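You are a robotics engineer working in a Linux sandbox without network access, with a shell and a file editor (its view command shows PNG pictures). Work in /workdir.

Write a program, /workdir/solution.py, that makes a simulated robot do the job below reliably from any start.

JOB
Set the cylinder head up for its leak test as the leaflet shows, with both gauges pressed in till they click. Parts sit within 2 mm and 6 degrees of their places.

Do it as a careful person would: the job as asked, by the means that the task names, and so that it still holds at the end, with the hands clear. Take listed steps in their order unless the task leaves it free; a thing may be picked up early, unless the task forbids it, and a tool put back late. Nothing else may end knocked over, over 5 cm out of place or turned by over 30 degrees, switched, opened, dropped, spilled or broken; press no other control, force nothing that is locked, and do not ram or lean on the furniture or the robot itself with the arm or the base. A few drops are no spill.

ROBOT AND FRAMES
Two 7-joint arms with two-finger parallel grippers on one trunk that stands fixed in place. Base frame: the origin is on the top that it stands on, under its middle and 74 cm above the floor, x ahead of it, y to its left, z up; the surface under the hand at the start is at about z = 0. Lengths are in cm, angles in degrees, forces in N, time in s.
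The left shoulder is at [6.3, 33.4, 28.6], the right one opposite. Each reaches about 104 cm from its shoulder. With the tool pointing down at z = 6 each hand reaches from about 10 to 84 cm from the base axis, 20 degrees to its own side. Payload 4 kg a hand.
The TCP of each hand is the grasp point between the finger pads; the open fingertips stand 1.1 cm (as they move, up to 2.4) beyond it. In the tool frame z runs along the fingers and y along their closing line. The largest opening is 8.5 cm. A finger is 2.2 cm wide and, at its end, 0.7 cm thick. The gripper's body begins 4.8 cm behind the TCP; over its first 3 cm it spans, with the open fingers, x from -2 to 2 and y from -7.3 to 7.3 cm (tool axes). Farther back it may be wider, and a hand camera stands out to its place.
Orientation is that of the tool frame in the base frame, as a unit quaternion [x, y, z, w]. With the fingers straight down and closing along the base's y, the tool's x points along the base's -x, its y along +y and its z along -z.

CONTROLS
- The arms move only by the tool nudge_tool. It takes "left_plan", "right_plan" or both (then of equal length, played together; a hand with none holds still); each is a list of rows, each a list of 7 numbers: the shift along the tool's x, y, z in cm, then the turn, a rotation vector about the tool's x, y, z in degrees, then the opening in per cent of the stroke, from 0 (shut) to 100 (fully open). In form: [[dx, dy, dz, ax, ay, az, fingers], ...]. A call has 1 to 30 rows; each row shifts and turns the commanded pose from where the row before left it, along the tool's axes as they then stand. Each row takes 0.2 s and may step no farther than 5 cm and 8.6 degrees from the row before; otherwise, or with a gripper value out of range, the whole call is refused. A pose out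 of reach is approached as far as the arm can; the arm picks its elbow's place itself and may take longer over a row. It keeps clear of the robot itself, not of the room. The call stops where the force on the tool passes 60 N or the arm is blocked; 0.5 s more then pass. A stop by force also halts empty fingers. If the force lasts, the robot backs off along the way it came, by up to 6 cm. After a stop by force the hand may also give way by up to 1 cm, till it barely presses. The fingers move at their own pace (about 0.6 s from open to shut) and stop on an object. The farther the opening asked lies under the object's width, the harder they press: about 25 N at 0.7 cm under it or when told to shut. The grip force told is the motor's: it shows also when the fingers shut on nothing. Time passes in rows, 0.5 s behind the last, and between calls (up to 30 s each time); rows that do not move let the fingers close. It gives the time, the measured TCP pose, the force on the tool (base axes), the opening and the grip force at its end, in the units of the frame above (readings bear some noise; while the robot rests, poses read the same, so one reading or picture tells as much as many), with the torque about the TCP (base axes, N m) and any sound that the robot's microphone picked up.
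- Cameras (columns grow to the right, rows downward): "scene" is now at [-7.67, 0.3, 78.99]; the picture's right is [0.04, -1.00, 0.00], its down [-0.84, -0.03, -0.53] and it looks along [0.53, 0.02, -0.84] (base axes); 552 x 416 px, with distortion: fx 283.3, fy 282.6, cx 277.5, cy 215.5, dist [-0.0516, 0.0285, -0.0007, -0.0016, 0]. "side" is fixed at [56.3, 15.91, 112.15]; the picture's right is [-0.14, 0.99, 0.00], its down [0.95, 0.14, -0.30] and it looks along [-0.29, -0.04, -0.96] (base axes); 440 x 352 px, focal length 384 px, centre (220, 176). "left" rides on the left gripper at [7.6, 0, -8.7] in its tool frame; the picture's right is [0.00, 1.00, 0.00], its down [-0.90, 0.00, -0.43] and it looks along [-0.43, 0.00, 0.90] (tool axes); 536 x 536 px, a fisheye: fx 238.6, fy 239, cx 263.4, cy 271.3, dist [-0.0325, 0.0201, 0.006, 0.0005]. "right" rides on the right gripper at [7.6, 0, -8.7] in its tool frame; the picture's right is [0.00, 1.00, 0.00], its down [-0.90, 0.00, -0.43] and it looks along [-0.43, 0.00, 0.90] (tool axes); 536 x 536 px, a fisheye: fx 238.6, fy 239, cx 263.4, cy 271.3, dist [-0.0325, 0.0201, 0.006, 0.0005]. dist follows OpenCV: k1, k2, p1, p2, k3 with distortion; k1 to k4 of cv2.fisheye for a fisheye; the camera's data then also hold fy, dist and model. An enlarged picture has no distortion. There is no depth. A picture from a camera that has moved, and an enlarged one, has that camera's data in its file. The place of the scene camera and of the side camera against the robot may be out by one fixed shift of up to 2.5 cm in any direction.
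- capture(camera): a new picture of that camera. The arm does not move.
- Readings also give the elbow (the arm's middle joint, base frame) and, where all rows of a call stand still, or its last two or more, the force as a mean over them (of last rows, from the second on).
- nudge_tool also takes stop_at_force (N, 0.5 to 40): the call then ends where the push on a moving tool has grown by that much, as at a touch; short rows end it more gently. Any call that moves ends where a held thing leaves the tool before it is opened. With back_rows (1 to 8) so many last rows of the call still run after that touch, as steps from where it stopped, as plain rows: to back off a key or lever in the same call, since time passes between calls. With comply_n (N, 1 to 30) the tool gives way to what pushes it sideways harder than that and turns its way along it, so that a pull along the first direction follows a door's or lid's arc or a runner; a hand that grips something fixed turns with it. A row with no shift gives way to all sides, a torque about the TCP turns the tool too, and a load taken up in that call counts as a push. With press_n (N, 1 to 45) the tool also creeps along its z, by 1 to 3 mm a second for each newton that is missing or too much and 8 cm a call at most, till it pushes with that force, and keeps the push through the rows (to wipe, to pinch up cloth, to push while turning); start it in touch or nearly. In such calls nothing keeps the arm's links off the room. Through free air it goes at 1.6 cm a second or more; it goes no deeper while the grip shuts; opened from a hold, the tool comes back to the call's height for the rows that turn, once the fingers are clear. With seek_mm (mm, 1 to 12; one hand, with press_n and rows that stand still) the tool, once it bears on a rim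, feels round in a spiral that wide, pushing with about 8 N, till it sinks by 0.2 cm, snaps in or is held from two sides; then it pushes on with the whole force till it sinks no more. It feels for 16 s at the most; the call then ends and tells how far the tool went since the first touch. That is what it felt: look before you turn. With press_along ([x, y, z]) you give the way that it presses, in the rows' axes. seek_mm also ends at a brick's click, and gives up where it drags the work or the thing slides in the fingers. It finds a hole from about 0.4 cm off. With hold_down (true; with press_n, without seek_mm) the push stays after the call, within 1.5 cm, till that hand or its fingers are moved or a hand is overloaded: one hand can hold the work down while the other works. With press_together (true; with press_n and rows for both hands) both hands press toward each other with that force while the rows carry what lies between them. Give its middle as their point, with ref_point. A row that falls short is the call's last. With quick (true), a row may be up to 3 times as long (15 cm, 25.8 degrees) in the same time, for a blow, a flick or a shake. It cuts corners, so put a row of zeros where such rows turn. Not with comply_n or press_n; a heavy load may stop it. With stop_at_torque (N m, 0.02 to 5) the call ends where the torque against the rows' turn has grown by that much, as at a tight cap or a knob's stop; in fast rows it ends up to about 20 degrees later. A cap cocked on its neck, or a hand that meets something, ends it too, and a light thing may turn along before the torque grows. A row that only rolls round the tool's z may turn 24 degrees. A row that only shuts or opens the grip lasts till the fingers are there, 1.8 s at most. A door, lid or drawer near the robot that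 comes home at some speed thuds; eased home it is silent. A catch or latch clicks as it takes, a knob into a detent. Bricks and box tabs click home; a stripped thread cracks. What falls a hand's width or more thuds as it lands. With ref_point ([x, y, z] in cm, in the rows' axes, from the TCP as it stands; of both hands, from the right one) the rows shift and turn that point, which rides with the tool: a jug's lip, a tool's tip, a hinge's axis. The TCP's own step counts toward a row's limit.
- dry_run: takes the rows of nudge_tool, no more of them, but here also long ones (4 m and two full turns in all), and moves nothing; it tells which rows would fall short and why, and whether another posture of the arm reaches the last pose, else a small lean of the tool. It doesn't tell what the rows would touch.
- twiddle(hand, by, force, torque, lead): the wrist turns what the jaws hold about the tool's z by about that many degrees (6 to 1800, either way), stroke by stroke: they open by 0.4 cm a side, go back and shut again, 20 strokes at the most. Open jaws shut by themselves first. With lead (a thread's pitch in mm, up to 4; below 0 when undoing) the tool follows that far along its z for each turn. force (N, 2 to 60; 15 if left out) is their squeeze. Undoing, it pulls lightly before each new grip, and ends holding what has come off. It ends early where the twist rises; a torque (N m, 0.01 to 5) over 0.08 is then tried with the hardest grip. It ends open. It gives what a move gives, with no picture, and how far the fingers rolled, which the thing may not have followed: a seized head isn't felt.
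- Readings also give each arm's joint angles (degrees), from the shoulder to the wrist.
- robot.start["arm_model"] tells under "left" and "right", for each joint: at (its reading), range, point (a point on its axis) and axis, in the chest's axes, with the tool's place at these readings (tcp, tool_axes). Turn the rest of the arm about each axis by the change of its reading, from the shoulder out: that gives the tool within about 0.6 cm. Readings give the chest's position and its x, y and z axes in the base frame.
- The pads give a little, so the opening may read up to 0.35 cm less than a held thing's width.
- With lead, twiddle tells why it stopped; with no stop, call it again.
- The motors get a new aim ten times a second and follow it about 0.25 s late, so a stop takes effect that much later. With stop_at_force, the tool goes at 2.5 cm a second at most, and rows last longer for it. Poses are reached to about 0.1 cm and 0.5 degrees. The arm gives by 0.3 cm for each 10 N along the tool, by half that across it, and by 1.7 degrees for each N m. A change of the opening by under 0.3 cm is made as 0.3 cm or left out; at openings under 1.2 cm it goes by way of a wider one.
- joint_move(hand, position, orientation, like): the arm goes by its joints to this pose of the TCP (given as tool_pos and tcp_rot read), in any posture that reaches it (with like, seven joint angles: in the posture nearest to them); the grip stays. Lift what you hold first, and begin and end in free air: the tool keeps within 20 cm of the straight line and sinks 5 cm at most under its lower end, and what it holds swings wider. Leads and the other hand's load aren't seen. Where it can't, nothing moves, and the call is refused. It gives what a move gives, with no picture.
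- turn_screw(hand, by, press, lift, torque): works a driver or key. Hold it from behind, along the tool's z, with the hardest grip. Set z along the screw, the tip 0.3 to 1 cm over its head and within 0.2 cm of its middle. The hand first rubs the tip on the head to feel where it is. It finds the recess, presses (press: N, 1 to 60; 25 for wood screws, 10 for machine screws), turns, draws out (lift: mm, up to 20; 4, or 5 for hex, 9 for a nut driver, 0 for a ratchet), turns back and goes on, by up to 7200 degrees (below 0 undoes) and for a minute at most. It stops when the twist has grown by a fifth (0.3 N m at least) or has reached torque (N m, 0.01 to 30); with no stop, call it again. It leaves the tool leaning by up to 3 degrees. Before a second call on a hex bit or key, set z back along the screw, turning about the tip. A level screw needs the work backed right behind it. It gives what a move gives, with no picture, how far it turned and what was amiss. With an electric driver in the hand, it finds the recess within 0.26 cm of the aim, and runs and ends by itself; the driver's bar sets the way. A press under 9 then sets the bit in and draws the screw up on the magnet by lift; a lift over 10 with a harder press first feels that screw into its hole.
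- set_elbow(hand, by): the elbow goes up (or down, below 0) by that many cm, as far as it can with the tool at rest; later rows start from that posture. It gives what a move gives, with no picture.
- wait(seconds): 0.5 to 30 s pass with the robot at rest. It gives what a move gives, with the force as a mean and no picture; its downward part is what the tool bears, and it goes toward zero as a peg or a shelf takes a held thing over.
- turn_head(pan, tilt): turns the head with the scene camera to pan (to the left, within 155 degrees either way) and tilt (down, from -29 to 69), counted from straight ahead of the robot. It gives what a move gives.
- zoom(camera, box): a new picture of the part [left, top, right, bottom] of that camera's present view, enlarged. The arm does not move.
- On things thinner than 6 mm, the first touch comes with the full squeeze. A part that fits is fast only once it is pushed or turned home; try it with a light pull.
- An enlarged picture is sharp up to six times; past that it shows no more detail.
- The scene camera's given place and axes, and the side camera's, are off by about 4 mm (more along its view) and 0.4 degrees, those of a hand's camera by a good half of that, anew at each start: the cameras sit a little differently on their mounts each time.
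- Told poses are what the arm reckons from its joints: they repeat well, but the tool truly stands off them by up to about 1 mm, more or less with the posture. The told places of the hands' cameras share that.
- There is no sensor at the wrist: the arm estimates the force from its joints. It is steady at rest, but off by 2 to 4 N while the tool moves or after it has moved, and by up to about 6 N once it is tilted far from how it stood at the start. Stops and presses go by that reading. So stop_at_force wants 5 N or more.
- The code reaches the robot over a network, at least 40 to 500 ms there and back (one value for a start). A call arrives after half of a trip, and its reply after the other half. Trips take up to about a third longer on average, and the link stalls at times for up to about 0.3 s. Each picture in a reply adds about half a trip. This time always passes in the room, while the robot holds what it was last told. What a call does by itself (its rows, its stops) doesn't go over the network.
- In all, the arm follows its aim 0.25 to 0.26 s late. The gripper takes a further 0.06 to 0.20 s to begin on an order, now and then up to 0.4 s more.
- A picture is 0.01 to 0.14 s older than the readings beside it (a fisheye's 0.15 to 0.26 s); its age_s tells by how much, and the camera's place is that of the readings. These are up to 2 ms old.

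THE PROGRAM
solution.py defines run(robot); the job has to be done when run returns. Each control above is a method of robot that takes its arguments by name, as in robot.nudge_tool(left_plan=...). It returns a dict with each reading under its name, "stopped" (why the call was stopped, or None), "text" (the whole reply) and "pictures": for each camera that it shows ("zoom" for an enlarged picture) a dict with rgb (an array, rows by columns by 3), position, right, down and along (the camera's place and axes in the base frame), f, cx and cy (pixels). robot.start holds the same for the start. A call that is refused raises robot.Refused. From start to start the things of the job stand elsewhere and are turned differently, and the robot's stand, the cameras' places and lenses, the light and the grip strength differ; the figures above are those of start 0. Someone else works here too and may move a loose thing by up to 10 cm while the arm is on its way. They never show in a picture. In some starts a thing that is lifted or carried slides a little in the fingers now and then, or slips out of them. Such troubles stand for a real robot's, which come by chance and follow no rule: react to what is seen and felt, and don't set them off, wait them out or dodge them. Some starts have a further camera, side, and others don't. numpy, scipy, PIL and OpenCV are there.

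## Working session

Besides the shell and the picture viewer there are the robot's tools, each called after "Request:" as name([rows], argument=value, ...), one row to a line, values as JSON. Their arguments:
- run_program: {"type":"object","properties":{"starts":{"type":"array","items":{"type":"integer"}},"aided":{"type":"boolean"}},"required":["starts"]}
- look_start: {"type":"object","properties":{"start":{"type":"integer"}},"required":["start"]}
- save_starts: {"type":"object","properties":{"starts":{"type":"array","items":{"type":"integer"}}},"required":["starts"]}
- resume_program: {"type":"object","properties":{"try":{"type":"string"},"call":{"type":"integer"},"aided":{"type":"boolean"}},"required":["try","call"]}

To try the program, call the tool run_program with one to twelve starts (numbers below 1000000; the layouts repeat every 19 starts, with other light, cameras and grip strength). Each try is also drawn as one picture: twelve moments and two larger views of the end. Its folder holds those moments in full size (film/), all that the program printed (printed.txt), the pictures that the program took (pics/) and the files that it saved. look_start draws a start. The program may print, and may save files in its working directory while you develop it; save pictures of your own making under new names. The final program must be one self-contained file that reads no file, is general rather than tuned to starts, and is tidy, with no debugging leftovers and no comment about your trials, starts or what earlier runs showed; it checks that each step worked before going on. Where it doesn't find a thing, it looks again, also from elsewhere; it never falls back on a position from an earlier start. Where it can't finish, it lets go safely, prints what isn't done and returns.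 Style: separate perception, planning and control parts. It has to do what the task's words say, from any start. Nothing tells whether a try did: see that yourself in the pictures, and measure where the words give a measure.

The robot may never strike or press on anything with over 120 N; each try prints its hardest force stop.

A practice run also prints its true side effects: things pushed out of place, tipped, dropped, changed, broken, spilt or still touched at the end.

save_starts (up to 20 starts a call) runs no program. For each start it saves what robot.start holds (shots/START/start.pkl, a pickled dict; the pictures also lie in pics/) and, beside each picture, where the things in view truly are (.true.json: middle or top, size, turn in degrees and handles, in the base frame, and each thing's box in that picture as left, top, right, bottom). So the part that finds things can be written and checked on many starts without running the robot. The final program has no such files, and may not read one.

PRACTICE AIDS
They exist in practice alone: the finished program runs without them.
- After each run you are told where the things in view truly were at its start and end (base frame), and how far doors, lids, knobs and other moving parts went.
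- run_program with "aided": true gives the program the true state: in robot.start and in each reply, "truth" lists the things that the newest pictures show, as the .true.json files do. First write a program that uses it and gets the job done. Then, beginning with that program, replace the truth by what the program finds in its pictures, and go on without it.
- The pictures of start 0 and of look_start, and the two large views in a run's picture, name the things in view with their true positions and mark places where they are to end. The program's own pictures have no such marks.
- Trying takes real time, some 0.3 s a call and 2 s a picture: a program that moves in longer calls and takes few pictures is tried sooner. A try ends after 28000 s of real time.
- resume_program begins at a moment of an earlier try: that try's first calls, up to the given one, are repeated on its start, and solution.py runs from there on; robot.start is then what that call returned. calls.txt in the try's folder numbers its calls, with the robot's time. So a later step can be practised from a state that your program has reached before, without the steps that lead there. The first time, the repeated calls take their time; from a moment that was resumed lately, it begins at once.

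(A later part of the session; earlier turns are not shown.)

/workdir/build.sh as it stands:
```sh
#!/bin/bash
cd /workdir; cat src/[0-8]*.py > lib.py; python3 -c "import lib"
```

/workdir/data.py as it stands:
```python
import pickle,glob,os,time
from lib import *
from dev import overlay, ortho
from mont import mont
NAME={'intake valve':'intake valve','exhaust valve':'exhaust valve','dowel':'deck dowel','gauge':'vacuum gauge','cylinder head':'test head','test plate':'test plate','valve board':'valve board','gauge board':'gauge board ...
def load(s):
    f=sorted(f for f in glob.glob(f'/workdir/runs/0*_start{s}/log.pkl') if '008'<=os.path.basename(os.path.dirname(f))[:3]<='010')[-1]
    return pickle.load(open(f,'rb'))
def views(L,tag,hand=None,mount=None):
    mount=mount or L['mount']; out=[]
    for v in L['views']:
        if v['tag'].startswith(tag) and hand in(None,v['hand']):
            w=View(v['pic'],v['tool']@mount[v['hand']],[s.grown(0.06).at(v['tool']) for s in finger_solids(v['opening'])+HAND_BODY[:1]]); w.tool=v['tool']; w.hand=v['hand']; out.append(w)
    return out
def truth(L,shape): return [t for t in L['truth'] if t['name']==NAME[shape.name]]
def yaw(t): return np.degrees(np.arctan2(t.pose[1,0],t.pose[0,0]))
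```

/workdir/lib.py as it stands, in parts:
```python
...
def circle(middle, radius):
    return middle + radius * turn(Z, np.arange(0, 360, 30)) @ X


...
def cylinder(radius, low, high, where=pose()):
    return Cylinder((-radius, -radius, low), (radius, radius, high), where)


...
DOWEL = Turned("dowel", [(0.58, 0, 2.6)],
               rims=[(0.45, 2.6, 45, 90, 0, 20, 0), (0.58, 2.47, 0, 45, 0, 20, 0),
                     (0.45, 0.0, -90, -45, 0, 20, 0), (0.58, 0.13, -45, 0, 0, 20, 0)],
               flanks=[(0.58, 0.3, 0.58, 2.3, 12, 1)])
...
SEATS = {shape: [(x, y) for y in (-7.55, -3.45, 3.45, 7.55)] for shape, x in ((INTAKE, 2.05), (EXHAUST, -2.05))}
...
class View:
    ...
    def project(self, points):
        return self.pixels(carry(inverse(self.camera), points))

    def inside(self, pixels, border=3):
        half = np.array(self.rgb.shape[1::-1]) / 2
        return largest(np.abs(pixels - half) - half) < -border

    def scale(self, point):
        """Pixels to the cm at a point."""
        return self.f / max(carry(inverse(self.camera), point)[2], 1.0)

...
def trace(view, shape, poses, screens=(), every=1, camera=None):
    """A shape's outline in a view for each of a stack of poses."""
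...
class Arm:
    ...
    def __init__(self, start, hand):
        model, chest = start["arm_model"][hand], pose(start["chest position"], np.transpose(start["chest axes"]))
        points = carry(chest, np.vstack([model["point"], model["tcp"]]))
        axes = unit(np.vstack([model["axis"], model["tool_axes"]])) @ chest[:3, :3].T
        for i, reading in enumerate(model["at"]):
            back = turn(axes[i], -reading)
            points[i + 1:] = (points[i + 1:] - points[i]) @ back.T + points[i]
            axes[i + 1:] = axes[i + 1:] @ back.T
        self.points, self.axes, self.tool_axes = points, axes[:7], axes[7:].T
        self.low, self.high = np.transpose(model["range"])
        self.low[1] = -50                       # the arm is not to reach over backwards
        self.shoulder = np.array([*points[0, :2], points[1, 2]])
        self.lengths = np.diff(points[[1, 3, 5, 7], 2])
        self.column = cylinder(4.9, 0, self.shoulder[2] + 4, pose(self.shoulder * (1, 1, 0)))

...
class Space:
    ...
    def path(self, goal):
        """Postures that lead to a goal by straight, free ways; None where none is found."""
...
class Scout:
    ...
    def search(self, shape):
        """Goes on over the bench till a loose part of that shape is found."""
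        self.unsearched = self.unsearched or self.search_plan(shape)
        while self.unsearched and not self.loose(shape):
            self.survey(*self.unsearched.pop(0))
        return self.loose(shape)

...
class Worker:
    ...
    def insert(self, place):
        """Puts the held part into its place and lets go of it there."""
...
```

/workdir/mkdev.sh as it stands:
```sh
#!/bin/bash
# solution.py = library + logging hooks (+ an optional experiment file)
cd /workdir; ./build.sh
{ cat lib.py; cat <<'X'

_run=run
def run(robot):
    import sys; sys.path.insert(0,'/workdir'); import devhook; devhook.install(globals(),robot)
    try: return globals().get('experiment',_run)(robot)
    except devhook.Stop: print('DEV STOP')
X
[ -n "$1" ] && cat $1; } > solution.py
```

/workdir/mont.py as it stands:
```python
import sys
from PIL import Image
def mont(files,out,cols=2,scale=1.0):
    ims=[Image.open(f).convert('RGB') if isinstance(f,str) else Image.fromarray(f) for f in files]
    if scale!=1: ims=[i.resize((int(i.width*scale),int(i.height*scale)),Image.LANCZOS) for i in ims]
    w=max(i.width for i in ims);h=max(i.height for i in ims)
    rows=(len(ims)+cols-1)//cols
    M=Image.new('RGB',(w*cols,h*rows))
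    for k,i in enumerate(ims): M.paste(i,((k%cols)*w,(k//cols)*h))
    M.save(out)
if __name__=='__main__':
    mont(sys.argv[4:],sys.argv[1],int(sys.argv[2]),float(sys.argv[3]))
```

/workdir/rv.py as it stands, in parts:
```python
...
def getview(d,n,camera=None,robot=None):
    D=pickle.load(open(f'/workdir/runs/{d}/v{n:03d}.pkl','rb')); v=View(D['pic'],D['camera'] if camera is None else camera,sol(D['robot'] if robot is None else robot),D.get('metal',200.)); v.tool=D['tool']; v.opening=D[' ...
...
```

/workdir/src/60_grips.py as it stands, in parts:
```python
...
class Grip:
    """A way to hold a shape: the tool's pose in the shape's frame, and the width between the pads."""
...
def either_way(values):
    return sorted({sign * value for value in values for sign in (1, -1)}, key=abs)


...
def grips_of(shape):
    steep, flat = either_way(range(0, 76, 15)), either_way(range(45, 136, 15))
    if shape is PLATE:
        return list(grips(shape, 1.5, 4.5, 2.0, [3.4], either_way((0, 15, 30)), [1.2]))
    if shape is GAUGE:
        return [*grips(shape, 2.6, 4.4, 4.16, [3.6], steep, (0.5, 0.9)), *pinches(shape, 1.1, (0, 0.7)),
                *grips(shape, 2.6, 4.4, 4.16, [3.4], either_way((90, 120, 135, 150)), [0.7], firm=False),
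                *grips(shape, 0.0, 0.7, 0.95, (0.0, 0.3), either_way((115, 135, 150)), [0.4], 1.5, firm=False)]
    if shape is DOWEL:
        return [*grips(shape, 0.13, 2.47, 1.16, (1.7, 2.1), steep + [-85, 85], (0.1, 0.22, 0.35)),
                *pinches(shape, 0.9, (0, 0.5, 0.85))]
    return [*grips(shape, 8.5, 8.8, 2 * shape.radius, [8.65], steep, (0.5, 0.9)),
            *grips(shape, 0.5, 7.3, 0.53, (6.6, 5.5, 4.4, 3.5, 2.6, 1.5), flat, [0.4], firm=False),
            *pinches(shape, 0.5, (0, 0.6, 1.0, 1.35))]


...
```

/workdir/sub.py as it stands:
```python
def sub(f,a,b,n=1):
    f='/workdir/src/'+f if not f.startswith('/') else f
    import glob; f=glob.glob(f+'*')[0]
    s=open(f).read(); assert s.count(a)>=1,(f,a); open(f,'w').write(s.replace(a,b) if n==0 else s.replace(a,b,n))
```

```bash
cd /workdir && export OMP_NUM_THREADS=1 && cat > tmp/t50.py <<'E'
import sys; sys.path.insert(0,'/workdir')
from rv import *
from mont import mont
d='026_start19007'
fs=sorted(glob.glob(f'runs/{d}/v*.pkl')); ims=[]
for n in range(122,132):
    v=getview(d,n); P=np.array([10,-32,3.0])
    c=v.project(P[None])[0].astype(int); s=int(v.scale(P)*9)
    if not v.inside(c[None].astype(float))[0]: continue
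    im=v.picture['rgb'].copy()
    for z in (0,4,8):
      for u in v.project(circle(np.array([6,-33,z]),4.9)): cv2.circle(im,tuple(u.astype(int)),2,(255,0,255),-1)
    im=np.pad(im,((s,s),(s,s),(0,0)))[c[1]:c[1]+2*s,c[0]:c[0]+2*s]; ims.append(cv2.resize(im,(330,330)))
mont(ims[:4],'tmp/a.png',4,1)
E
python3 tmp/t50.py
```

```text
(no output)
```

View /workdir/tmp/a.png

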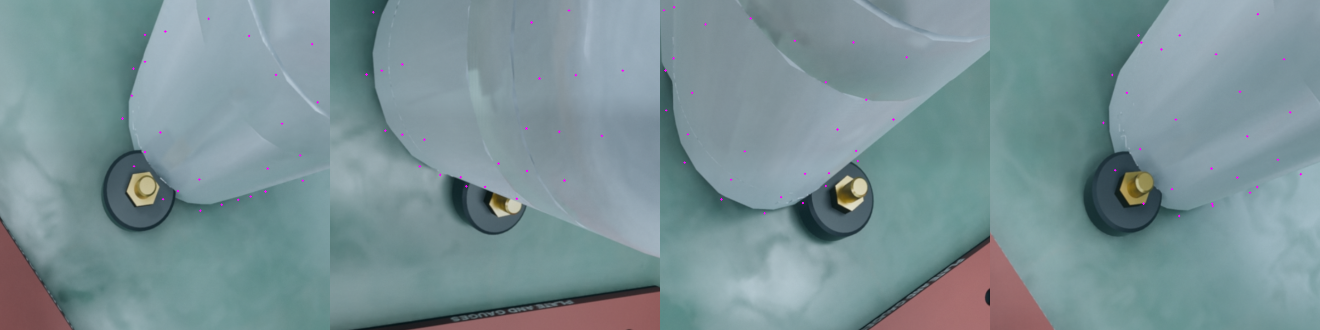

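```bash
cd /workdir && export OMP_NUM_THREADS=1; python3 - <<'E'
from sub import sub
sub('50','cylinder(4.9, 0, self.shoulder[2] + 4','cylinder(4.7, 0, self.shoulder[2] + 4')
sub('60','''either_way((90, 120, 135, 150)), [0.7], firm=False)''','''either_way((90, 120, 135, 150)), (0.35, 0.7), firm=False)''')
E
./build.sh; python3 tmp/why.py 026_start19007 gauge -1; python3 tmp/mc.py G 8 9; sed -n '/INJECT/,$p' runs/026_start19014/trace.txt | sed -n '1,70p' | grep -v "joint" | cut -c1-190
```

```text
[('g', [11.8, -31.6, 2.3], 180), ('e', [28.6, 29.7, 4.8], 1), ('e', [34.0, 23.9, 4.8], 0), ('e', [34.2, 40.4, 0.8], 83), ('e', [27.5, 19.4, 4.8], 0), ('i', [28.1, 24.5, 4.8], 0), ('i', [34.5, 29.1, 4.8], 1), ('i', [29.9, 38.1, 3.5], 69), ('i', [33.5, 18.8, 4.8], 0)]
right [ 11.76 -31.59   2.3 ] [ 0. -0. -1.] burdens []
12
2.76 w 4.16 pitch -135 [-0.68 -0.18 -0.71] 5.76 post 26 in True out [3.33 0.89 8.31] puts 0 5
2.79 w 4.16 pitch 135 [-0.68 -0.18 -0.71] 5.76 post 27 in True out [3.33 0.89 8.31] puts 0 5
2.97 w 4.16 pitch -120 [-0.84 -0.22 -0.5 ] 5.76 post 22 in True out [3.38 0.91 6.06] puts 0 5
3.05 w 4.16 pitch -135 [-0.68 -0.18 -0.71] 5.76 post 26 in True out [3.33 0.89 8.31] puts 0 5
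left [ 11.76 -31.59   2.3 ] [ 0. -0. -1.] burdens []
22
2.50 w 4.16 pitch 150 [-0.48 -0.13 -0.87] 5.76 post 19 in True out [ 3.25  0.87 12.56] puts 0 3
2.76 w 4.16 pitch -135 [-0.68 -0.18 -0.71] 5.76 post 23 in True out [3.33 0.89 8.31] puts 0 5
2.79 w 4.16 pitch 135 [-0.68 -0.18 -0.71] 5.76 post 23 in True out [3.33 0.89 8.31] puts 0 5
2.97 w 4.16 pitch -120 [-0.84 -0.22 -0.5 ] 5.76 post 22 in True out [3.38 0.91 6.06] puts 0 5
8 L13 [-1.9 -8.9 13.9] FAIL[25.6 -9.  13.9] t45
 212.0 INJECT DROP dowel [ 29.08 -21.34  10.44]
 213.1     nudge r [ 29.08 -21.36  10.42] F [1. 0. 1.] op 2.66 rows 1   
 216.1     nudge r [ 29.08 -21.36  10.42] F [1. 0. 0.] op 0.0 rows 1   
 216.1 !! TROUBLE the dowel slipped out
 216.1 FILL dowel | call 116 real 115
 216.1 SURVEY right [ 34.4  -30.34   0.  ] 24 | call 116 real 115
 248.6   fixture gauge board 0.65 [ 34.39 -30.34   1.41] t4
 248.6   found v 19r 20r 21r 22r 23r [1] ['d 0.68/1.00 [ 28.4 -23.3   2.1] 89'] t10
 248.6   picks dowel [ 28.4  -23.33   2.08] 89 18 w1.2 pitch -85 op 2.8 cost 4.6 z[-0.02 -0.07 -1.  ] lift [0. 0. 4.] t3.2
 248.6 TAKE right  | call 151 real 153
 262.6     nudge r [ 30.77 -13.34  21.94] F [ 3. -1. -2.] op 2.81 rows 1   
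 266.9     nudge r [ 28.85 -21.52  10.27] F [ 2.  0. -2.] op 2.81 rows 1   
 268.1   spot v 24r dowel 0.80 [ 28.44 -23.36   2.08] d [ 0.04 -0.03 -0.  ] 0.4
 272.8     nudge r [ 28.83 -22.01   4.26] F [1. 2. 2.] op 2.81 rows 15   
 274.2     nudge r [ 28.8  -22.02   4.28] F [0. 2. 3.] op 1.15 rows 1   
 276.5     nudge r [ 28.82 -21.97   8.31] F [ 2.  2. -0.] op 1.15 rows 4   
 278.9   in_hand v 25r 0.81 tip [ 28.2  -24.65   6.16] d [ 0.06 -0.01  0.08] turn 3.5 lean 92.5 | reg t0.2
 278.9 INSERT dowel | call 162 real 162
 291.7   in_hand v 26r 27l 0.64 tip [36.27 -6.31 13.79] d [-0.08  0.4   0.22] turn 1.6 lean 1.5 | reg 0.05 [-0.  0. -0.] 0.62 [ 0.01 -0.03  0.01] t2.3
 296.5     nudge r [37.58 -8.68 13.83] F [ 1. -3.  5.] op 1.15 rows 5   
 300.2   in_hand v 28r 29l 0.62 tip [36.4  -6.53 11.22] d [ 0.02 -0.   -0.04] turn 0.1 lean 0.3 | reg 0.03 [-0.  0. -0.] 0.63 [ 0.01 -0.09  0.01] t6.2
 307.0     nudge r [37.6  -8.63 13.23] F [-0. -2.  8.] op 1.12 rows 13 stopped in row 12 (right hand): the force on the tool changed by as much as was asked; the commanded pose now   
 308.0     nudge r [37.48 -8.79 13.81] F [-0. -4.  3.] op 1.12 rows 1   
 309.2   in_hand v 30r 31l 0.62 tip [36.36 -6.73 11.32] d [ 0.05 -0.06  0.1 ] turn 2.9 lean 2.9 | reg 0.03 [-0.  0. -0.] 0.64 [ 0.02 -0.06  0.01] t6.6
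 314.3     nudge r [37.39 -8.83 13.68] F [ 1. -2.  6.] op 1.12 rows 3   
 316.7   in_hand v 32r 33l 0.64 tip [36.41 -6.5  11.29] d [-0.02  0.04 -0.01] turn 0.3 lean 0.5 | reg 0.08 [-0. -0. -0.] 0.64 [ 0.02 -0.06  0.01] t4.8
 322.8     nudge r [37.32 -8.79 13.1 ] F [ 1. -2.  7.] op 1.12 rows 13 stopped in row 11 (right hand): the force on the tool changed by as much as was asked; the commanded pose now   
 323.8     nudge r [37.33 -8.88 13.68] F [-0. -2.  6.] op 1.12 rows 1   
 327.4   in_hand v 34r 35l 0.60 tip [36.34 -6.52 11.24] d [-0.02  0.04  0.02] turn 0.1 lean 0.4 | reg 0.08 [-0.  0. -0.] 0.65 [ 0.01 -0.06  0.01] t3.9
 333.3     nudge r [37.55 -8.84 12.55] F [-1. -3.  6.] op 0.0 rows 13 stopped in row 10 (right hand): the held thing left the tool; the commanded pose is now the measured one  
 335.5 !! TROUBLE the dowel slipped out
 335.5 CONFIRM dowel | call 193 real 212
 345.8   in_place v 36r 37l dowel 0.19 [ 0.   -0.   -0.01] lean 0.0 | reg 0.94 [-0.08 -0.09  0.  ] 0.67 [ 0.01 -0.06  0.01]
 354.3   in_place v 38r 39l dowel 0.09 [ 0. -0. -0.] lean 0.0 | reg 0.92 [-0.12 -0.1   0.  ] 0.67 [ 0.01 -0.06  0.01]
 360.6   in_place v 40r 41l dowel 0.14 [-0.    0.   -0.01] lean 0.0 | reg 0.92 [-0.07 -0.08  0.  ] 0.67 [ 0.01 -0.06  0.01]
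 367.3   in_place v 42r 43l dowel 0.11 [ 0. -0. -0.] lean 0.0 | reg 0.88 [-0.09 -0.08  0.01] 0.67 [ 0.01 -0.06  0.01]
 367.3 FILL dowel | call 220 real 225
 367.3 SURVEY right [32.42  4.87 10.58] 16 | call 220 real 225
 401.4   found v 44r 45r 46r 47r 48r [1] [] t61
 401.4   picks dowel [ 47.62 -11.98   1.3 ] 180 7 w1.2 pitch -0 op 2.8 cost 1.2 z[ 0.  0. -1.] lift [0. 0. 4.] t6.8
 401.4 TAKE right  | call 256 real 313
 433.8     nudge r [28.51  7.08 31.26] F [ 2. -0. -0.] op 2.81 rows 1   
 439.1     nudge r [ 47.65 -12.     9.93] F [ 1. -1.  2.] op 2.81 rows 1   
 440.3   spot v 49r dowel 0.92 [ 47.76 -11.86   1.3 ] d [ 0.14  0.12 -0.  ] 0.0
 445.0     nudge r [ 47.72 -11.88   3.91] F [2. 0. 2.] op 2.81 rows 15   
 446.4     nudge r [ 47.73 -11.87   3.93] F [2. 0. 2.] op 1.19 rows 1   
 448.7     nudge r [ 47.73 -11.91   7.9 ] F [ 2. -1. -0.] op 1.19 rows 4   
 449.9   in_hand v 50r 0.76 tip [ 47.91 -11.75   4.22] d [0.17 0.18 0.22] turn 1.2 lean 1.6 | reg t0.6
 449.9 INSERT dowel | call 266 real 324
 457.6   in_hand v 51r 52l 0.68 tip [36.38 -6.58 13.66] d [0.05 0.17 0.04] turn 2.0 lean 2.0 | reg 0.88 [-0.1  -0.08 -0.  ] 0.59 [ 0.01 -0.04  0.01] t6.4
```

```bash
cd /workdir && cat > tmp/ins.py <<'E'
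import glob,re,sys
name=sys.argv[1]; minp=int(sys.argv[2])
for f in sorted(glob.glob('runs/0[12]*/trace.txt')):
    L=open(f).read().split('\n'); pitch=None
    for i,l in enumerate(L):
        m=re.search(r'picks (%s) .*\] (\d+) \d+ w\S+ pitch (\S+)'%name,l)
        if m: pitch=int(m[3]); tilt=m[2]
        if 'INSERT '+name in l and pitch is not None and abs(pitch)>=minp:
            j=i+1
            while j<len(L) and not re.search('CONFIRM|FILL',L[j]): j+=1
            B=L[i:j]
            if any('INJECT' in b for b in B): continue
            print(f[5:-10],L[i][:6],'pitch',pitch,'tilt',tilt,'stops',sum('force on the tool changed' in b for b in B),'reg',[re.search(r'reg (\S+)',b)[1] for b in B if 'in_hand' in b][:5],[b[18:60] for b in B if 'TROUBLE' in b])
E
python3 tmp/ins.py dowel 45
```

```text
019_start15 1248.9 pitch 85 tilt 90 stops 0 reg [] ['the right arm finds no free way']
020_start17 1017.2 pitch 60 tilt 0 stops 0 reg ['0.60', '0.40'] []
021_start190  567.0 pitch 75 tilt 90 stops 0 reg ['0.60', '0.56'] []
021_start213  808.9 pitch -85 tilt 90 stops 1 reg ['0.03', '0.06'] []
023_start240  308.3 pitch -85 tilt 90 stops 0 reg ['0.03', '0.02'] []
026_start19000  324.6 pitch -85 tilt 90 stops 0 reg ['0.41', '0.09', '0.17', '0.56', '0.23'] []
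026_start19000  645.6 pitch 75 tilt 90 stops 0 reg ['0.83', '0.73'] []
026_start19007  303.2 pitch 85 tilt 89 stops 0 reg ['0.58', '0.47'] []
026_start19014  278.9 pitch -85 tilt 89 stops 2 reg ['0.05', '0.03', '0.03', '0.08', '0.08'] ['the dowel slipped out']
026_start19016  372.6 pitch 75 tilt 90 stops 0 reg ['0.58', '0.54'] []
```

```bash
cd /workdir && python3 tmp/ins.py gauge 30; python3 tmp/ins.py "intake valve" 61 | cut -c1-150| tail -12;  python3 tmp/ins.py "exhaust valve" 61 | cut -c1-150 | tail -12; grep -n -A25 "pitch 85" runs/019_start15/trace.txt | cut -c1-160 | head -5
```

```text
015_start7 1105.3 pitch -30 tilt 2 stops 1 reg ['0.56', '0.61', '0.24'] []
015_start9 1556.6 pitch -30 tilt 1 stops 1 reg ['0.68', '0.54', '0.58'] []
017_start3  931.7 pitch -30 tilt 1 stops 0 reg ['0.63', '0.53', 't1.3'] []
017_start3  986.7 pitch -30 tilt 1 stops 0 reg ['0.66', '0.64', 't0.7'] []
018_start4 1420.1 pitch -30 tilt 0 stops 0 reg ['0.82', '0.88', 't0.3'] []
020_start11 1263.0 pitch 30 tilt 1 stops 0 reg ['0.80', '0.68', 't0.0'] []
020_start11 1330.6 pitch 30 tilt 0 stops 1 reg ['0.79', '0.80', 't0.0'] []
020_start15 1404.4 pitch 45 tilt 90 stops 4 reg ['0.57', '0.56', '0.51', '0.56', '0.57'] []
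020_start17 1158.8 pitch 30 tilt 1 stops 0 reg ['0.82', '0.80', 't0.0'] []
020_start17 1215.5 pitch 30 tilt 0 stops 0 reg ['0.75', '0.81', 't0.3', '0.79', 't0.2'] []
021_start12 1659.9 pitch -30 tilt 0 stops 0 reg ['0.79', '0.81', 't0.0'] []
021_start12 1711.9 pitch -30 tilt 1 stops 0 reg ['0.53', '0.51', 't1.6'] []
021_start190 1858.5 pitch 30 tilt 1 stops 0 reg ['0.66', '0.75', 't0.0'] []
021_start6 1716.1 pitch -30 tilt 0 stops 0 reg ['0.88', '0.83', 't0.0'] []
023_start213 1804.4 pitch 30 tilt 0 stops 1 reg ['0.83', '0.81', 't0.0'] []
024_start424 1046.5 pitch -30 tilt 0 stops 1 reg ['0.74', '0.70', 't1.2'] []
025_start427 1132.9 pitch -30 tilt 1 stops 0 reg ['0.59', '0.59', 't0.2'] []
025_start428 1078.0 pitch 45 tilt 89 stops 0 reg [] ['the gauge slipped out']
025_start430 1463.1 pitch -30 tilt 1 stops 0 reg ['0.64', '0.61', 't1.6'] []
025_start430 1520.0 pitch -30 tilt 1 stops 0 reg ['0.55', '0.55', 't0.2'] []
026_start19003 1058.2 pitch -30 tilt 1 stops 0 reg ['0.63', '0.62', 't0.7'] []
026_start19010 1650.9 pitch 60 tilt 90 stops 1 reg ['0.00', '0.37', 't0.0'] []
026_start19016  680.1 pitch -75 tilt 92 stops 1 reg ['0.29', '0.30'] []
020_start16  325.6 pitch 75 tilt 81 stops 0 reg ['0.58', '0.82', '0.83', 't0.5'] []
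021_start12  514.5 pitch -75 tilt 81 stops 0 reg ['0.60', '0.56'] []
021_start6  531.1 pitch -75 tilt 66 stops 0 reg ['0.74', '0.70'] []
021_start6 1147.0 pitch -75 tilt 81 stops 0 reg ['0.70', '0.61'] []
023_start307  578.1 pitch -75 tilt 84 stops 0 reg ['0.47', '0.39'] []
023_start335  893.6 pitch -75 tilt 81 stops 0 reg ['0.76', '0.54'] []
024_start307  694.0 pitch -75 tilt 81 stops 0 reg ['0.48', '0.39'] []
024_start424  369.2 pitch -75 tilt 65 stops 0 reg ['0.70', '0.68'] []
025_start319  826.5 pitch -75 tilt 81 stops 0 reg ['0.76', '0.73'] []
025_start427  436.6 pitch -75 tilt 81 stops 0 reg ['0.40', '0.43'] []
025_start430  395.4 pitch -75 tilt 81 stops 0 reg ['0.43', '0.42'] []
025_start431  373.4 pitch 75 tilt 81 stops 0 reg ['0.67', '0.87', 't1.2'] []
021_start12 1412.5 pitch -75 tilt 83 stops 0 reg ['0.51', '0.43'] []
021_start6 1398.7 pitch -75 tilt 83 stops 0 reg ['0.65', '0.55'] []
023_start307  896.6 pitch 75 tilt 83 stops 0 reg ['0.66', '0.69', 't0.0'] []
023_start335 1232.3 pitch 75 tilt 86 stops 0 reg ['0.71', '0.76', 't0.3'] []
024_start420  620.1 pitch -75 tilt 83 stops 1 reg ['0.59', '0.56', '0.56', '0.55'] []
024_start423  692.5 pitch -75 tilt 83 stops 0 reg ['0.67', '0.62'] []
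024_start423  837.7 pitch -75 tilt 83 stops 0 reg ['0.51', '0.51'] []
024_start424  670.1 pitch -75 tilt 83 stops 0 reg ['0.39', '0.40'] []
025_start319 1364.8 pitch -75 tilt 83 stops 0 reg ['0.79', '0.80', '0.83'] []
025_start427  842.4 pitch -75 tilt 83 stops 1 reg ['0.53', '0.57', '0.57'] []
025_start430 1203.8 pitch -75 tilt 83 stops 0 reg ['0.42', '0.44'] []
025_start431  587.3 pitch -75 tilt 83 stops 0 reg ['0.47', '0.53'] []
421:1219.0   picks dowel [ 28.65 -11.24   0.58] 90 8 w1.2 pitch 85 op 2.8 cost 6.8 z[-0.    0.09 -1.  ] lift [ 0.  0. 12.] t4.0
422-1219.0 TAKE right  | call 722 real 944
423-1225.0     nudge r [34.73 -0.18 22.07] F [ 0. -2. -0.] op 2.76 rows 1   
424-1228.0     joint r [33.57  7.39 25.18] F [-1. -2.  0.] op 2.76 dq 5   
425-1229.8     joint r [18.41  7.15 12.03] F [ 0. -0.  2.] op 2.76 dq 7   
```

```bash
cd /workdir && export OMP_NUM_THREADS=1; python3 - <<'E'
from sub import sub
sub('60','''            blind = max(0, 35 - abs(pitch - 45)) if shape in SEATS and firm else 0
            yield Grip(tool, width, cost + 0.008 * abs(pitch) + 0.04 * blind + 0.2 * abs(side)
                       + max(0, 0.8 - inside.max()), firm)
''','''            yield Grip(tool, width, cost + 0.008 * abs(pitch) + firm * blindness(shape, pitch) + 0.2 * abs(side)
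                       + max(0, 0.8 - inside.max()), firm)
''')
sub('60','''def grips(shape, low,''','''def blindness(shape, pitch):
    """The cost of a lean at which a valve's head hides its stem, or the camera cannot see the deck around a dowel."""
    return 0.04 * max(0, 35 - abs(pitch - 45) if shape in SEATS else -30 - pitch if shape is DOWEL else 0)


def grips(shape, low,''')
E
./mkdev.sh; sed -n '/1404.4 INSERT/,/CONFIRM/p' runs/020_start15/trace.txt | cut -c1-180; python3 tmp/t10.py 15
```

```text
1404.4 INSERT gauge | call 798 real 1134
1410.5     joint r [ 37.98 -17.61  11.22] F [-3.  1.  0.] op 4.16 dq 0   
1412.7     joint r [ 52.18 -12.55  19.43] F [-3. -1. -0.] op 4.16 dq 0   
1415.2     joint r [33.    9.98 20.94] F [-2.  1.  1.] op 4.16 dq 2   
1417.3   in_hand v 169r 170l 0.77 tip [32.34 10.84 16.03] d [-0.05  0.06 -0.1 ] turn 0.0 lean 0.1 | reg 0.57 [-0.11 -0.19 -0.  ] 0.57 [ 0.04  0.04 -0.01] t0.0
1419.6     nudge r [33.2  10.19 18.82] F [-4.  0.  2.] op 4.16 rows 4   
1420.7   in_hand v 171r 172l 0.76 tip [32.61 11.39 14.1 ] d [ 0.12 -0.12  0.21] turn 0.4 lean 0.5 | reg 0.56 [-0.1   0.24 -0.  ] 0.57 [ 0.03  0.01 -0.  ] t0.5
1424.6     nudge r [33.03  9.77 18.18] F [-4.  1.  2.] op 4.16 rows 15 stopped in row 10 (right hand): the force on the tool changed by as much as was asked; the commanded pose now
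1425.3     nudge r [33.    9.86 18.57] F [-4.  1. -0.] op 4.16 rows 1   
1426.4   in_hand v 173r 174l 0.70 tip [32.45 11.09 13.85] d [ 0.02  0.01 -0.02] turn 0.3 lean 0.2 | reg 0.51 [-0.1   0.28 -0.  ] 0.50 [ 0.04  0.02 -0.  ] t2.9
1432.3     nudge r [33.06  9.77 18.18] F [-3.  1.  4.] op 4.16 rows 14 stopped in row 8 (right hand): the force on the tool changed by as much as was asked; the commanded pose now 
1433.0     nudge r [32.93  9.86 18.58] F [-3.  1. -0.] op 4.16 rows 1   
1436.2   in_hand v 175r 176l 0.72 tip [32.4  11.1  13.85] d [0.01 0.01 0.  ] turn 0.2 lean 0.3 | reg 0.56 [-0.1   0.29 -0.  ] 0.56 [ 0.04  0.02 -0.  ] t0.0
1439.4     nudge r [33.22  9.76 18.18] F [-3.  2.  3.] op 4.16 rows 15 stopped in row 9 (right hand): the force on the tool changed by as much as was asked; the commanded pose now 
1440.1     nudge r [33.22  9.88 18.6 ] F [-2.  1.  0.] op 4.16 rows 1   
1442.3   in_hand v 177r 178l 0.80 tip [32.63 10.85 13.69] d [-0.08  0.21 -0.15] turn 0.7 lean 0.9 | reg 0.57 [-0.09 -0.14 -0.  ] 0.57 [ 0.04  0.02 -0.  ] t0.5
1444.4     nudge r [33.17 10.05 18.74] F [-2.  2. -0.] op 4.16 rows 2   
1445.5   in_hand v 179r 180l 0.78 tip [32.55 11.23 14.04] d [ 0.07 -0.17  0.14] turn 0.7 lean 0.7 | reg 0.52 [-0.07  0.25  0.  ] 0.55 [ 0.03  0.02 -0.  ] t0.5
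1449.2     nudge r [32.88  9.88 18.16] F [-3.  2.  2.] op 4.16 rows 15 stopped in row 10 (right hand): the force on the tool changed by as much as was asked; the commanded pose now
1450.0     nudge r [32.83  9.83 18.55] F [-2.  2. -0.] op 4.16 rows 1   
1451.1   in_hand v 181r 182l 0.75 tip [32.26 11.05 13.84] d [ 0.03 -0.04  0.04] turn 0.3 lean 0.2 | reg 0.57 [-0.11  0.29 -0.  ] 0.57 [ 0.04  0.02 -0.01] t0.0
1455.4     nudge r [33.16 10.05 16.88] F [-3.  0. 10.] op 4.16 rows 15   
1456.4   in_hand v 183r 0.94 tip [32.56 11.1  11.64] d [-0.03  0.06 -0.55] turn 1.5 lean 1.3 | reg t0.3
1460.6     nudge r [33.14 10.08 16.38] F [-6. -4. 38.] op 4.16 rows 16  snap 
1462.0     nudge r [33.13 10.07 16.35] F [-3.  1.  3.] op 5.12 rows 1   
1464.5     nudge r [35.08  7.02 18.25] F [-4.  2.  0.] op 5.12 rows 6   
1465.9     nudge r [35.04  7.09 19.78] F [-3.  2.  0.] op 5.12 rows 4   
1465.9 CONFIRM gauge | call 843 real 1202
15 i1:-0/1.5 i0:-0/1.6 i1:-0/1.5 i1:-0/1.5 e0:-0/1.5 aside e180:s135/4.9 e83:-60/5.5 aside e83:p90/3.8 e83:-45/3.7 aside e83:s-75/2.9 e83:-75/3.6 d180:-0/1.4 aside d90:75/7.6 d8:-0/1.3 t6:-0/1.4 g1:15/1.7 g90:45/2.7 t90
```

Request:
run_program(starts=[433,434,435,436,19023,19069], aided=true)

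```text
start 433: the program ran to its end; ended at 1990 s after 1069 calls; force stops 0; side effects: none; picture: runs/027_start433/film.png
truly, at the start (base frame, cm): intake valve middle [31.0, 41.8, 4.8], turned -90.0 degrees; intake valve middle [37.0, 36.6, 4.8], turned -90.0 degrees; intake valve middle [31.0, 31.4, 4.8], turned -90.0 degrees; intake valve middle [37.0, 26.2, 4.8], turned -90.0 degrees; exhaust valve middle [37.0, 41.8, 4.8], turned -90.0 degrees; exhaust valve middle [22.7, 39.3, 0.8], turned -53.0 degrees; exhaust valve middle [41.6, 48.5, 0.8], turned 1.0 degrees; exhaust valve middle [25.4, 27.0, 4.4], turned 7.0 degrees; deck dowel middle [38.6, -12.0, 1.3], turned 129.0 degrees; deck dowel middle [28.7, -11.2, 0.6], turned 180.0 degrees; test plate middle [43.0, -28.0, 3.6], turned -42.0 degrees; vacuum gauge middle [24.9, -44.0, 2.1], turned 149.0 degrees; vacuum gauge middle [24.9, -35.2, 2.7], turned -93.0 degrees; test head middle [32.5, 5.0, 5.3], turned -90.0 degrees; valve board middle [34.0, 34.0, 1.7], turned -90.0 degrees; leak test leaflet middle [62.1, 13.6, 13.3], turned -88.0 degrees
truly, at the end (base frame, cm): intake valve middle [34.6, 12.5, 6.0], turned -132.0 degrees; intake valve middle [34.5, 8.5, 6.0], turned -143.0 degrees; intake valve middle [34.5, 1.5, 6.0], turned -137.0 degrees; intake valve middle [34.5, -2.6, 6.0], turned -124.0 degrees; exhaust valve middle [30.5, -2.6, 6.0], turned -171.0 degrees; exhaust valve middle [51.0, 44.9, 0.8], turned -3.0 degrees; exhaust valve middle [30.5, 8.5, 6.0], turned -39.0 degrees; exhaust valve middle [30.5, 1.5, 6.0], turned 18.0 degrees; deck dowel middle [38.6, -12.0, 1.3], turned 129.0 degrees; deck dowel middle [28.7, -11.2, 0.6], turned 180.0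 degrees; test plate middle [43.0, -28.0, 3.6], turned -42.0 degrees; vacuum gauge middle [24.9, -44.0, 2.1], turned 149.0 degrees; vacuum gauge middle [24.9, -35.2, 2.7], turned -93.0 degrees
Setback: the exhaust valve slipped out
Setback: the exhaust valve slipped out
Not done: exhaust valve, dowel, dowel, test plate, gauge, gauge

start 434: the program ran to its end; ended at 1265 s after 637 calls; force stops 0; side effects: none; picture: runs/027_start434/film.png
truly, at the start (base frame, cm): intake valve middle [31.2, 41.3, 4.8], turned -85.0 degrees; intake valve middle [41.2, 37.9, 3.4], turned 57.0 degrees; intake valve middle [32.1, 30.9, 4.8], turned -85.0 degrees; intake valve middle [42.2, 25.9, 0.9], turned 5.0 degrees; exhaust valve middle [37.2, 41.8, 4.8], turned -85.0 degrees; exhaust valve middle [31.7, 36.1, 4.8], turned -85.0 degrees; exhaust valve middle [38.1, 31.4, 4.8], turned -85.0 degrees; exhaust valve middle [32.5, 25.8, 4.8], turned -85.0 degrees; deck dowel middle [48.4, -13.2, 1.3], turned 102.0 degrees; deck dowel middle [34.9, -41.4, 1.3], turned -107.0 degrees; test plate middle [48.1, -28.7, 3.6], turned 11.0 degrees; vacuum gauge middle [29.5, -27.5, 2.7], turned -90.0 degrees; vacuum gauge middle [24.7, -35.5, 2.3], turned -156.0 degrees; test head middle [32.5, 5.0, 5.3], turned -90.0 degrees; leak test leaflet middle [60.4, 10.8, 13.3], turned -89.0 degrees; gauge board middle [36.5, -26.5, 0.7], turned -90.0 degrees
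truly, at the end (base frame, cm): intake valve middle [34.5, 1.5, 6.0], turned -156.0 degrees; intake valve middle [34.6, 12.5, 6.0], turned 124.0 degrees; intake valve middle [34.5, -2.5, 6.0], turned -138.0 degrees; intake valve middle [34.5, 8.4, 6.0], turned -6.0 degrees; exhaust valve middle [30.5, 12.6, 6.0], turned -150.0 degrees; exhaust valve middle [30.5, 8.4, 6.0], turned -136.0 degrees; exhaust valve middle [30.5, 1.5, 6.0], turned -136.0 degrees; exhaust valve middle [30.4, -2.5, 6.0], turned -112.0 degrees; deck dowel middle [28.5, 16.4, 10.9], turned 146.0 degrees; deck dowel middle [36.5, -6.4, 10.9], turned -60.0 degrees; test plate middle [32.6, 5.0, 12.9], turned 90.0 degrees; vacuum gauge middle [32.6, -1.2, 14.1], turned -108.0 degrees; vacuum gauge middle [32.6, 11.2, 14.1], turned -156.0 degrees
The head is set up for its leak test.

start 435: the program ran to its end; ended at 2127 s after 1118 calls; force stops 0; side effects: none; picture: runs/027_start435/film.png
truly, at the start (base frame, cm): intake valve middle [21.0, 41.8, 4.8], turned -90.0 degrees; intake valve middle [27.0, 36.6, 4.8], turned -90.0 degrees; intake valve middle [21.0, 31.4, 4.8], turned -90.0 degrees; intake valve middle [30.0, 22.9, 0.9], turned 150.0 degrees; exhaust valve middle [24.2, 47.7, 0.8], turned -142.0 degrees; exhaust valve middle [21.0, 36.6, 4.8], turned -90.0 degrees; exhaust valve middle [16.5, 26.3, 0.8], turned 11.0 degrees; exhaust valve middle [21.0, 26.2, 4.8], turned -90.0 degrees; deck dowel middle [17.8, -11.7, 1.3], turned -2.0 degrees; deck dowel middle [24.9, -41.1, 1.3], turned 164.0 degrees; test plate middle [36.7, -23.3, 3.7], turned -167.0 degrees; vacuum gauge middle [19.5, -27.5, 2.7], turned -90.0 degrees; vacuum gauge middle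 [17.4, -40.5, 2.3], turned 169.0 degrees; leak test leaflet middle [50.0, 12.2, 13.3], turned -87.0 degrees; test head middle [22.5, 5.0, 5.3], turned -90.0 degrees; gauge board middle [26.5, -26.5, 0.7], turned -90.0 degrees
truly, at the end (base frame, cm): 
Setback: the left arm did not arrive: stopped (left hand): the held thing left the tool; the commanded pose is now the measured one
Setback: the exhaust valve slipped out
Setback: the exhaust valve slipped out
Setback: the left arm finds no free way
Setback: the left arm did not arrive: stopped (left hand): the held thing left the tool; the commanded pose is now the measured one
Setback: the exhaust valve slipped out
Setback: the right arm did not arrive: stopped (right hand): the held thing left the tool; the commanded pose is now the measured one
Setback: the dowel slipped out
Setback: the dowel slipped out
Setback: the right arm did not arrive: stopped (right hand): the held thing left the tool; the commanded pose is now the measured one
Setback: the dowel slipped out
The head is set up for its leak test.

start 436: the program ran to its end; ended at 635 s after 338 calls; force stops 0; side effects: none; picture: runs/027_start436/film.png
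truly, at the start (base frame, cm): intake valve middle [31.0, 41.8, 4.8], turned -90.0 degrees; intake valve middle [37.0, 36.6, 4.8], turned -90.0 degrees; intake valve middle [31.0, 31.4, 4.8], turned -90.0 degrees; intake valve middle [33.0, 23.3, 4.4], turned -14.0 degrees; exhaust valve middle [41.4, 39.7, 0.8], turned -180.0 degrees; exhaust valve middle [31.0, 36.6, 4.8], turned -90.0 degrees; exhaust valve middle [40.8, 32.8, 3.4], turned -144.0 degrees; exhaust valve middle [27.0, 24.7, 0.8], turned -168.0 degrees; deck dowel middle [29.6, -15.8, 1.7], turned -91.0 degrees; deck dowel middle [29.5, -20.3, 1.7], turned -91.0 degrees; test plate middle [48.4, -32.0, 3.5], turned -27.0 degrees; vacuum gauge middle [29.4, -26.8, 2.7], turned -91.0 degrees; vacuum gauge middle [25.3, -40.2, 2.3], turned 126.0 degrees; test head middle [32.5, 5.0, 5.3], turned -90.0 degrees; valve board middle [34.0, 34.0, 1.7], turned -90.0 degrees; leak test leaflet middle [61.8, 14.0, 13.3], turned -92.0 degrees
truly, at the end (base frame, cm): intake valve middle [34.6, 1.5, 6.0], turned 180.0 degrees; intake valve middle [34.6, -2.6, 6.0], turned -161.0 degrees; intake valve middle [39.0, 54.6, 0.9], turned -138.0 degrees; intake valve middle [34.6, 8.4, 6.0], turned -40.0 degrees; exhaust valve middle [41.4, 39.7, 0.8], turned -180.0 degrees; exhaust valve middle [31.0, 36.6, 4.8], turned -90.0 degrees; exhaust valve middle [40.8, 32.9, 3.4], turned -143.0 degrees; exhaust valve middle [27.0, 24.7, 0.8], turned -168.0 degrees; deck dowel middle [29.6, -15.8, 1.7], turned -91.0 degrees; deck dowel middle [29.5, -20.3, 1.7], turned -91.0 degrees; test plate middle [48.4, -32.0, 3.5], turned -27.0 degrees; vacuum gauge middle [29.4, -26.8, 2.7], turned -91.0 degrees; vacuum gauge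 middle [25.3, -40.2, 2.3], turned 126.0 degrees; valve board middle [34.0, 34.0, 1.7], turned -90.0 degrees; gauge board middle [36.4, -26.0, 0.7], turned -91.0 degrees; test head middle [32.5, 5.0, 5.3], turned -90.0 degrees
Setback: the left arm did not arrive: stopped (left hand): the held thing left the tool; the commanded pose is now the measured one
Setback: the intake valve slipped out
Setback: the intake valve slipped out
Setback: the intake valve slipped out
DEV STOP

start 19023: the program ran to its end; ended at 1057 s after 600 calls; force stops 0; side effects: none; picture: runs/027_start19023/film.png
truly, at the start (base frame, cm): intake valve middle [20.2, 35.3, 0.9], turned 179.0 degrees; intake valve middle [30.6, 31.4, 4.8], turned -95.0 degrees; intake valve middle [24.2, 26.7, 4.8], turned -95.0 degrees; intake valve middle [29.7, 21.0, 4.8], turned -95.0 degrees; exhaust valve middle [31.1, 36.5, 4.8], turned -95.0 degrees; exhaust valve middle [24.7, 31.9, 4.8], turned -95.0 degrees; exhaust valve middle [30.2, 26.2, 4.8], turned -95.0 degrees; exhaust valve middle [19.3, 19.9, 0.8], turned 27.0 degrees; deck dowel middle [21.9, -23.9, 1.7], turned -88.0 degrees; deck dowel middle [22.0, -28.4, 1.7], turned -88.0 degrees; test plate middle [41.1, -34.5, 3.5], turned 103.0 degrees; vacuum gauge middle [22.2, -34.9, 2.7], turned -88.0 degrees; vacuum gauge middle [22.4, -42.4, 2.7], turned -88.0 degrees; leak test leaflet middle [55.1, 7.3, 13.3], turned -94.0 degrees; test head middle [27.5, 0.0, 5.3], turned -90.0 degrees; valve board middle [27.4, 29.0, 1.7], turned -95.0 degrees
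truly, at the end (base frame, cm): intake valve middle [29.6, 7.5, 6.0], turned -92.0 degrees; intake valve middle [29.5, -3.5, 6.0], turned -1.0 degrees; intake valve middle [29.5, -7.6, 6.0], turned -180.0 degrees; intake valve middle [29.6, 3.5, 6.0], turned 82.0 degrees; exhaust valve middle [31.1, 36.5, 4.8], turned -95.0 degrees; exhaust valve middle [24.7, 31.9, 4.8], turned -95.0 degrees; exhaust valve middle [30.2, 26.2, 4.8], turned -95.0 degrees; exhaust valve middle [13.8, 31.6, 0.8], turned -159.0 degrees; deck dowel middle [21.9, -23.9, 1.7], turned -88.0 degrees; deck dowel middle [22.0, -28.4, 1.7], turned -88.0 degrees; test plate middle [41.1, -34.5, 3.5], turned 103.0 degrees; vacuum gauge middle [22.2, -34.9, 2.7], turned -88.0 degrees; vacuum gauge middle [22.4, -42.4, 2.7], turned -88.0 degrees
Setback: the intake valve slipped out
Setback: the intake valve slipped out
Setback: the intake valve slipped out
Setback: the intake valve slipped out
The head is set up for its leak test.

start 19069: the program ran to its end; ended at 664 s after 402 calls; force stops 0; side effects: none; picture: runs/027_start19069/film.png
truly, at the start (base frame, cm): intake valve middle [20.9, 41.5, 4.8], turned -90.0 degrees; intake valve middle [26.9, 36.3, 4.8], turned -90.0 degrees; intake valve middle [13.6, 31.8, 0.9], turned -108.0 degrees; intake valve middle [30.4, 26.6, 3.4], turned -142.0 degrees; exhaust valve middle [24.7, 47.6, 0.8], turned 55.0 degrees; exhaust valve middle [13.7, 38.1, 0.8], turned 28.0 degrees; exhaust valve middle [26.8, 31.1, 4.8], turned -90.0 degrees; exhaust valve middle [20.8, 25.9, 4.8], turned -90.0 degrees; deck dowel middle [20.7, -18.7, 1.7], turned -93.0 degrees; deck dowel middle [22.1, -11.5, 1.3], turned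 57.0 degrees; test plate middle [31.2, -29.2, 3.7], turned -93.0 degrees; vacuum gauge middle [20.1, -29.7, 2.7], turned -93.0 degrees; vacuum gauge middle [19.7, -37.1, 2.7], turned -93.0 degrees; gauge board middle [27.2, -29.0, 0.7], turned -93.0 degrees; valve board middle [23.9, 33.7, 1.7], turned -90.0 degrees; leak test leaflet middle [51.0, 13.9, 13.3], turned -94.0 degrees
truly, at the end (base frame, cm): intake valve middle [20.9, 41.5, 4.8], turned -90.0 degrees; intake valve middle [26.9, 36.3, 4.8], turned -90.0 degrees; intake valve middle [13.6, 31.8, 0.9], turned -108.0 degrees; intake valve middle [31.6, 27.1, 2.6], turned -124.0 degrees; exhaust valve middle [20.5, 12.5, 6.0], turned -157.0 degrees; exhaust valve middle [20.4, 1.6, 6.0], turned 42.0 degrees; exhaust valve middle [20.5, 8.5, 6.0], turned 52.0 degrees; exhaust valve middle [20.5, -2.5, 6.0], turned -129.0 degrees; deck dowel middle [20.7, -18.7, 1.7], turned -93.0 degrees; deck dowel middle [22.1, -11.5, 1.3], turned 57.0 degrees; test plate middle [31.2, -29.2, 3.7], turned -93.0 degrees; vacuum gauge middle [20.1, -29.7, 2.7], turned -93.0 degrees; vacuum gauge middle [19.7, -37.1, 2.7], turned -93.0 degrees
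Setback: the exhaust valve slipped out
Setback: the exhaust valve slipped out
Setback: the exhaust valve slipped out
The head is set up for its leak test.
```

```bash
cd /workdir; grep -n "TROUBLE\|found\|Traceback\|picks\|PUT_DOWN\|CONFIRM\|INSERT" runs/027_start433/trace.txt | cut -c1-150 | sed -n '18,62p'
```

```text
157: 485.6   picks exhaust valve [41.51 48.55  0.83] 83 0  t0.4
158: 485.6   picks exhaust valve [22.6  39.42  0.83] 83 0  t0.4
159: 485.6   picks exhaust valve [25.35 27.08  4.4 ] 180 18 w0.5 pitch 135 op 2.1 cost 3.6 z[-0.71  0.   -0.71] lift [0. 0. 6.] t3.2
171: 508.7 PUT_DOWN | call 282 real 286
184: 556.7   picks exhaust valve [41.52 48.55  0.83] 83 0  t1.5
185: 556.7   picks exhaust valve [22.6  39.42  0.83] 83 0  t0.9
186: 556.7   picks exhaust valve [51.04 45.25  0.83] 83 18 w2.7 pitch -60 op 4.3 cost 3.7 z[ 0.    0.39 -0.92] lift [0. 0. 5.] t4.2
196: 583.9 INSERT exhaust valve | call 316 real 326
208: 616.2 CONFIRM exhaust valve | call 336 real 345
212: 623.5   picks exhaust valve [41.52 48.55  0.83] 83 0  t0.6
213: 623.5   picks exhaust valve [22.6  39.42  0.83] 83 0  t0.5
214: 623.5   picks exhaust valve [41.52 48.55  0.83] 83 6 w0.5 pitch -75 op 2.1 cost 2.8 z[-0.    0.13 -0.99] lift [0. 0. 6.] t7.6
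226: 648.6 PUT_DOWN | call 353 real 365
238: 693.0   picks exhaust valve [22.6  39.42  0.83] 83 0  t0.4
239: 693.0   picks exhaust valve [50.97 45.11  0.83] 83 15 w2.7 pitch -75 op 4.3 cost 3.3 z[-0.    0.13 -0.99] lift [0. 0. 4.] t2.3
248: 713.5 !! TROUBLE the exhaust valve slipped out
257: 747.5   found v 87l 88l 89l 90l 91l [0, 1] ['e 0.91/0.36 [51.1 45.3  0.8] 83'] t10
258: 747.5   picks exhaust valve [22.6  39.42  0.83] 83 0  t0.6
259: 747.5   picks exhaust valve [51.11 45.3   0.83] 83 18 w2.7 pitch 75 op 4.3 cost 4.2 z[ 0.    0.13 -0.99] lift [0. 0. 4.] t3.4
268: 780.6 !! TROUBLE the exhaust valve slipped out
276: 811.5   found v 93l 94l 95l 96l 97l [0, 1] ['e 0.90/0.36 [51.3 46.4  0.8] 83'] t8
277: 811.5   picks exhaust valve [22.6  39.42  0.83] 83 0  t0.4
278: 811.5   picks exhaust valve [51.27 46.38  0.83] 83 9 w2.7 pitch -75 op 4.3 cost 3.4 z[-0.    0.13 -0.99] lift [0. 0. 4.] t1.5
288: 840.3 INSERT exhaust valve | call 480 real 465
299: 877.7 CONFIRM exhaust valve | call 501 real 490
304: 889.1   picks exhaust valve [22.6  39.42  0.83] 83 0  t1.5
305: 889.1   picks exhaust valve [22.6  39.42  0.83] 83 6 w0.4 pitch 90 op 2.0 cost 3.6 z[-0.46  0.23 -0.86] lift [0. 0. 4.] t13.3
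316: 914.7 PUT_DOWN | call 519 real 519
328: 962.5   picks exhaust valve [50.96 45.07  0.83] 83 6 w0.5 pitch 75 op 2.1 cost 2.6 z[ 0.    0.13 -0.99] lift [0. 0. 4.] t6.6
339: 986.4 PUT_DOWN | call 557 real 562
350:1031.2   picks exhaust valve [50.94 44.97  0.83] 83 6 w0.5 pitch 75 op 2.1 cost 2.6 z[-0.    0.13 -0.99] lift [0. 0. 4.] t8.1
361:1054.6 PUT_DOWN | call 591 real 602
372:1096.8   picks exhaust valve [50.97 45.09  0.83] 83 6 w0.5 pitch 75 op 2.1 cost 2.6 z[ 0.    0.13 -0.99] lift [0. 0. 4.] t10.4
383:1121.6 PUT_DOWN | call 624 real 645
394:1164.1   picks exhaust valve [50.9  45.02  0.83] 83 6 w0.5 pitch 75 op 2.1 cost 2.6 z[-0.    0.13 -0.99] lift [0. 0. 4.] t8.0
405:1187.2 PUT_DOWN | call 658 real 682
416:1228.7   picks exhaust valve [50.87 45.04  0.83] 83 6 w0.5 pitch 75 op 2.1 cost 2.6 z[-0.    0.13 -0.99] lift [0. 0. 4.] t7.0
427:1253.3 PUT_DOWN | call 692 real 717
438:1297.7   picks exhaust valve [50.92 45.05  0.83] 83 6 w0.5 pitch 75 op 2.1 cost 2.6 z[-0.    0.13 -0.99] lift [0. 0. 4.] t6.3
449:1321.6 PUT_DOWN | call 727 real 752
460:1365.4   picks exhaust valve [50.88 45.13  0.83] 83 6 w0.5 pitch 75 op 2.1 cost 2.6 z[-0.    0.13 -0.99] lift [0. 0. 4.] t6.6
471:1389.6 PUT_DOWN | call 762 real 787
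482:1433.4   picks exhaust valve [50.93 44.95  0.83] 83 6 w0.5 pitch 75 op 2.1 cost 2.6 z[-0.    0.13 -0.99] lift [0. 0. 4.] t6.7
493:1456.9 PUT_DOWN | call 797 real 821
504:1499.0   picks exhaust valve [50.89 45.07  0.83] 83 6 w0.5 pitch 75 op 2.1 cost 2.6 z[ 0.    0.13 -0.99] lift [0. 0. 4.] t6.3
```

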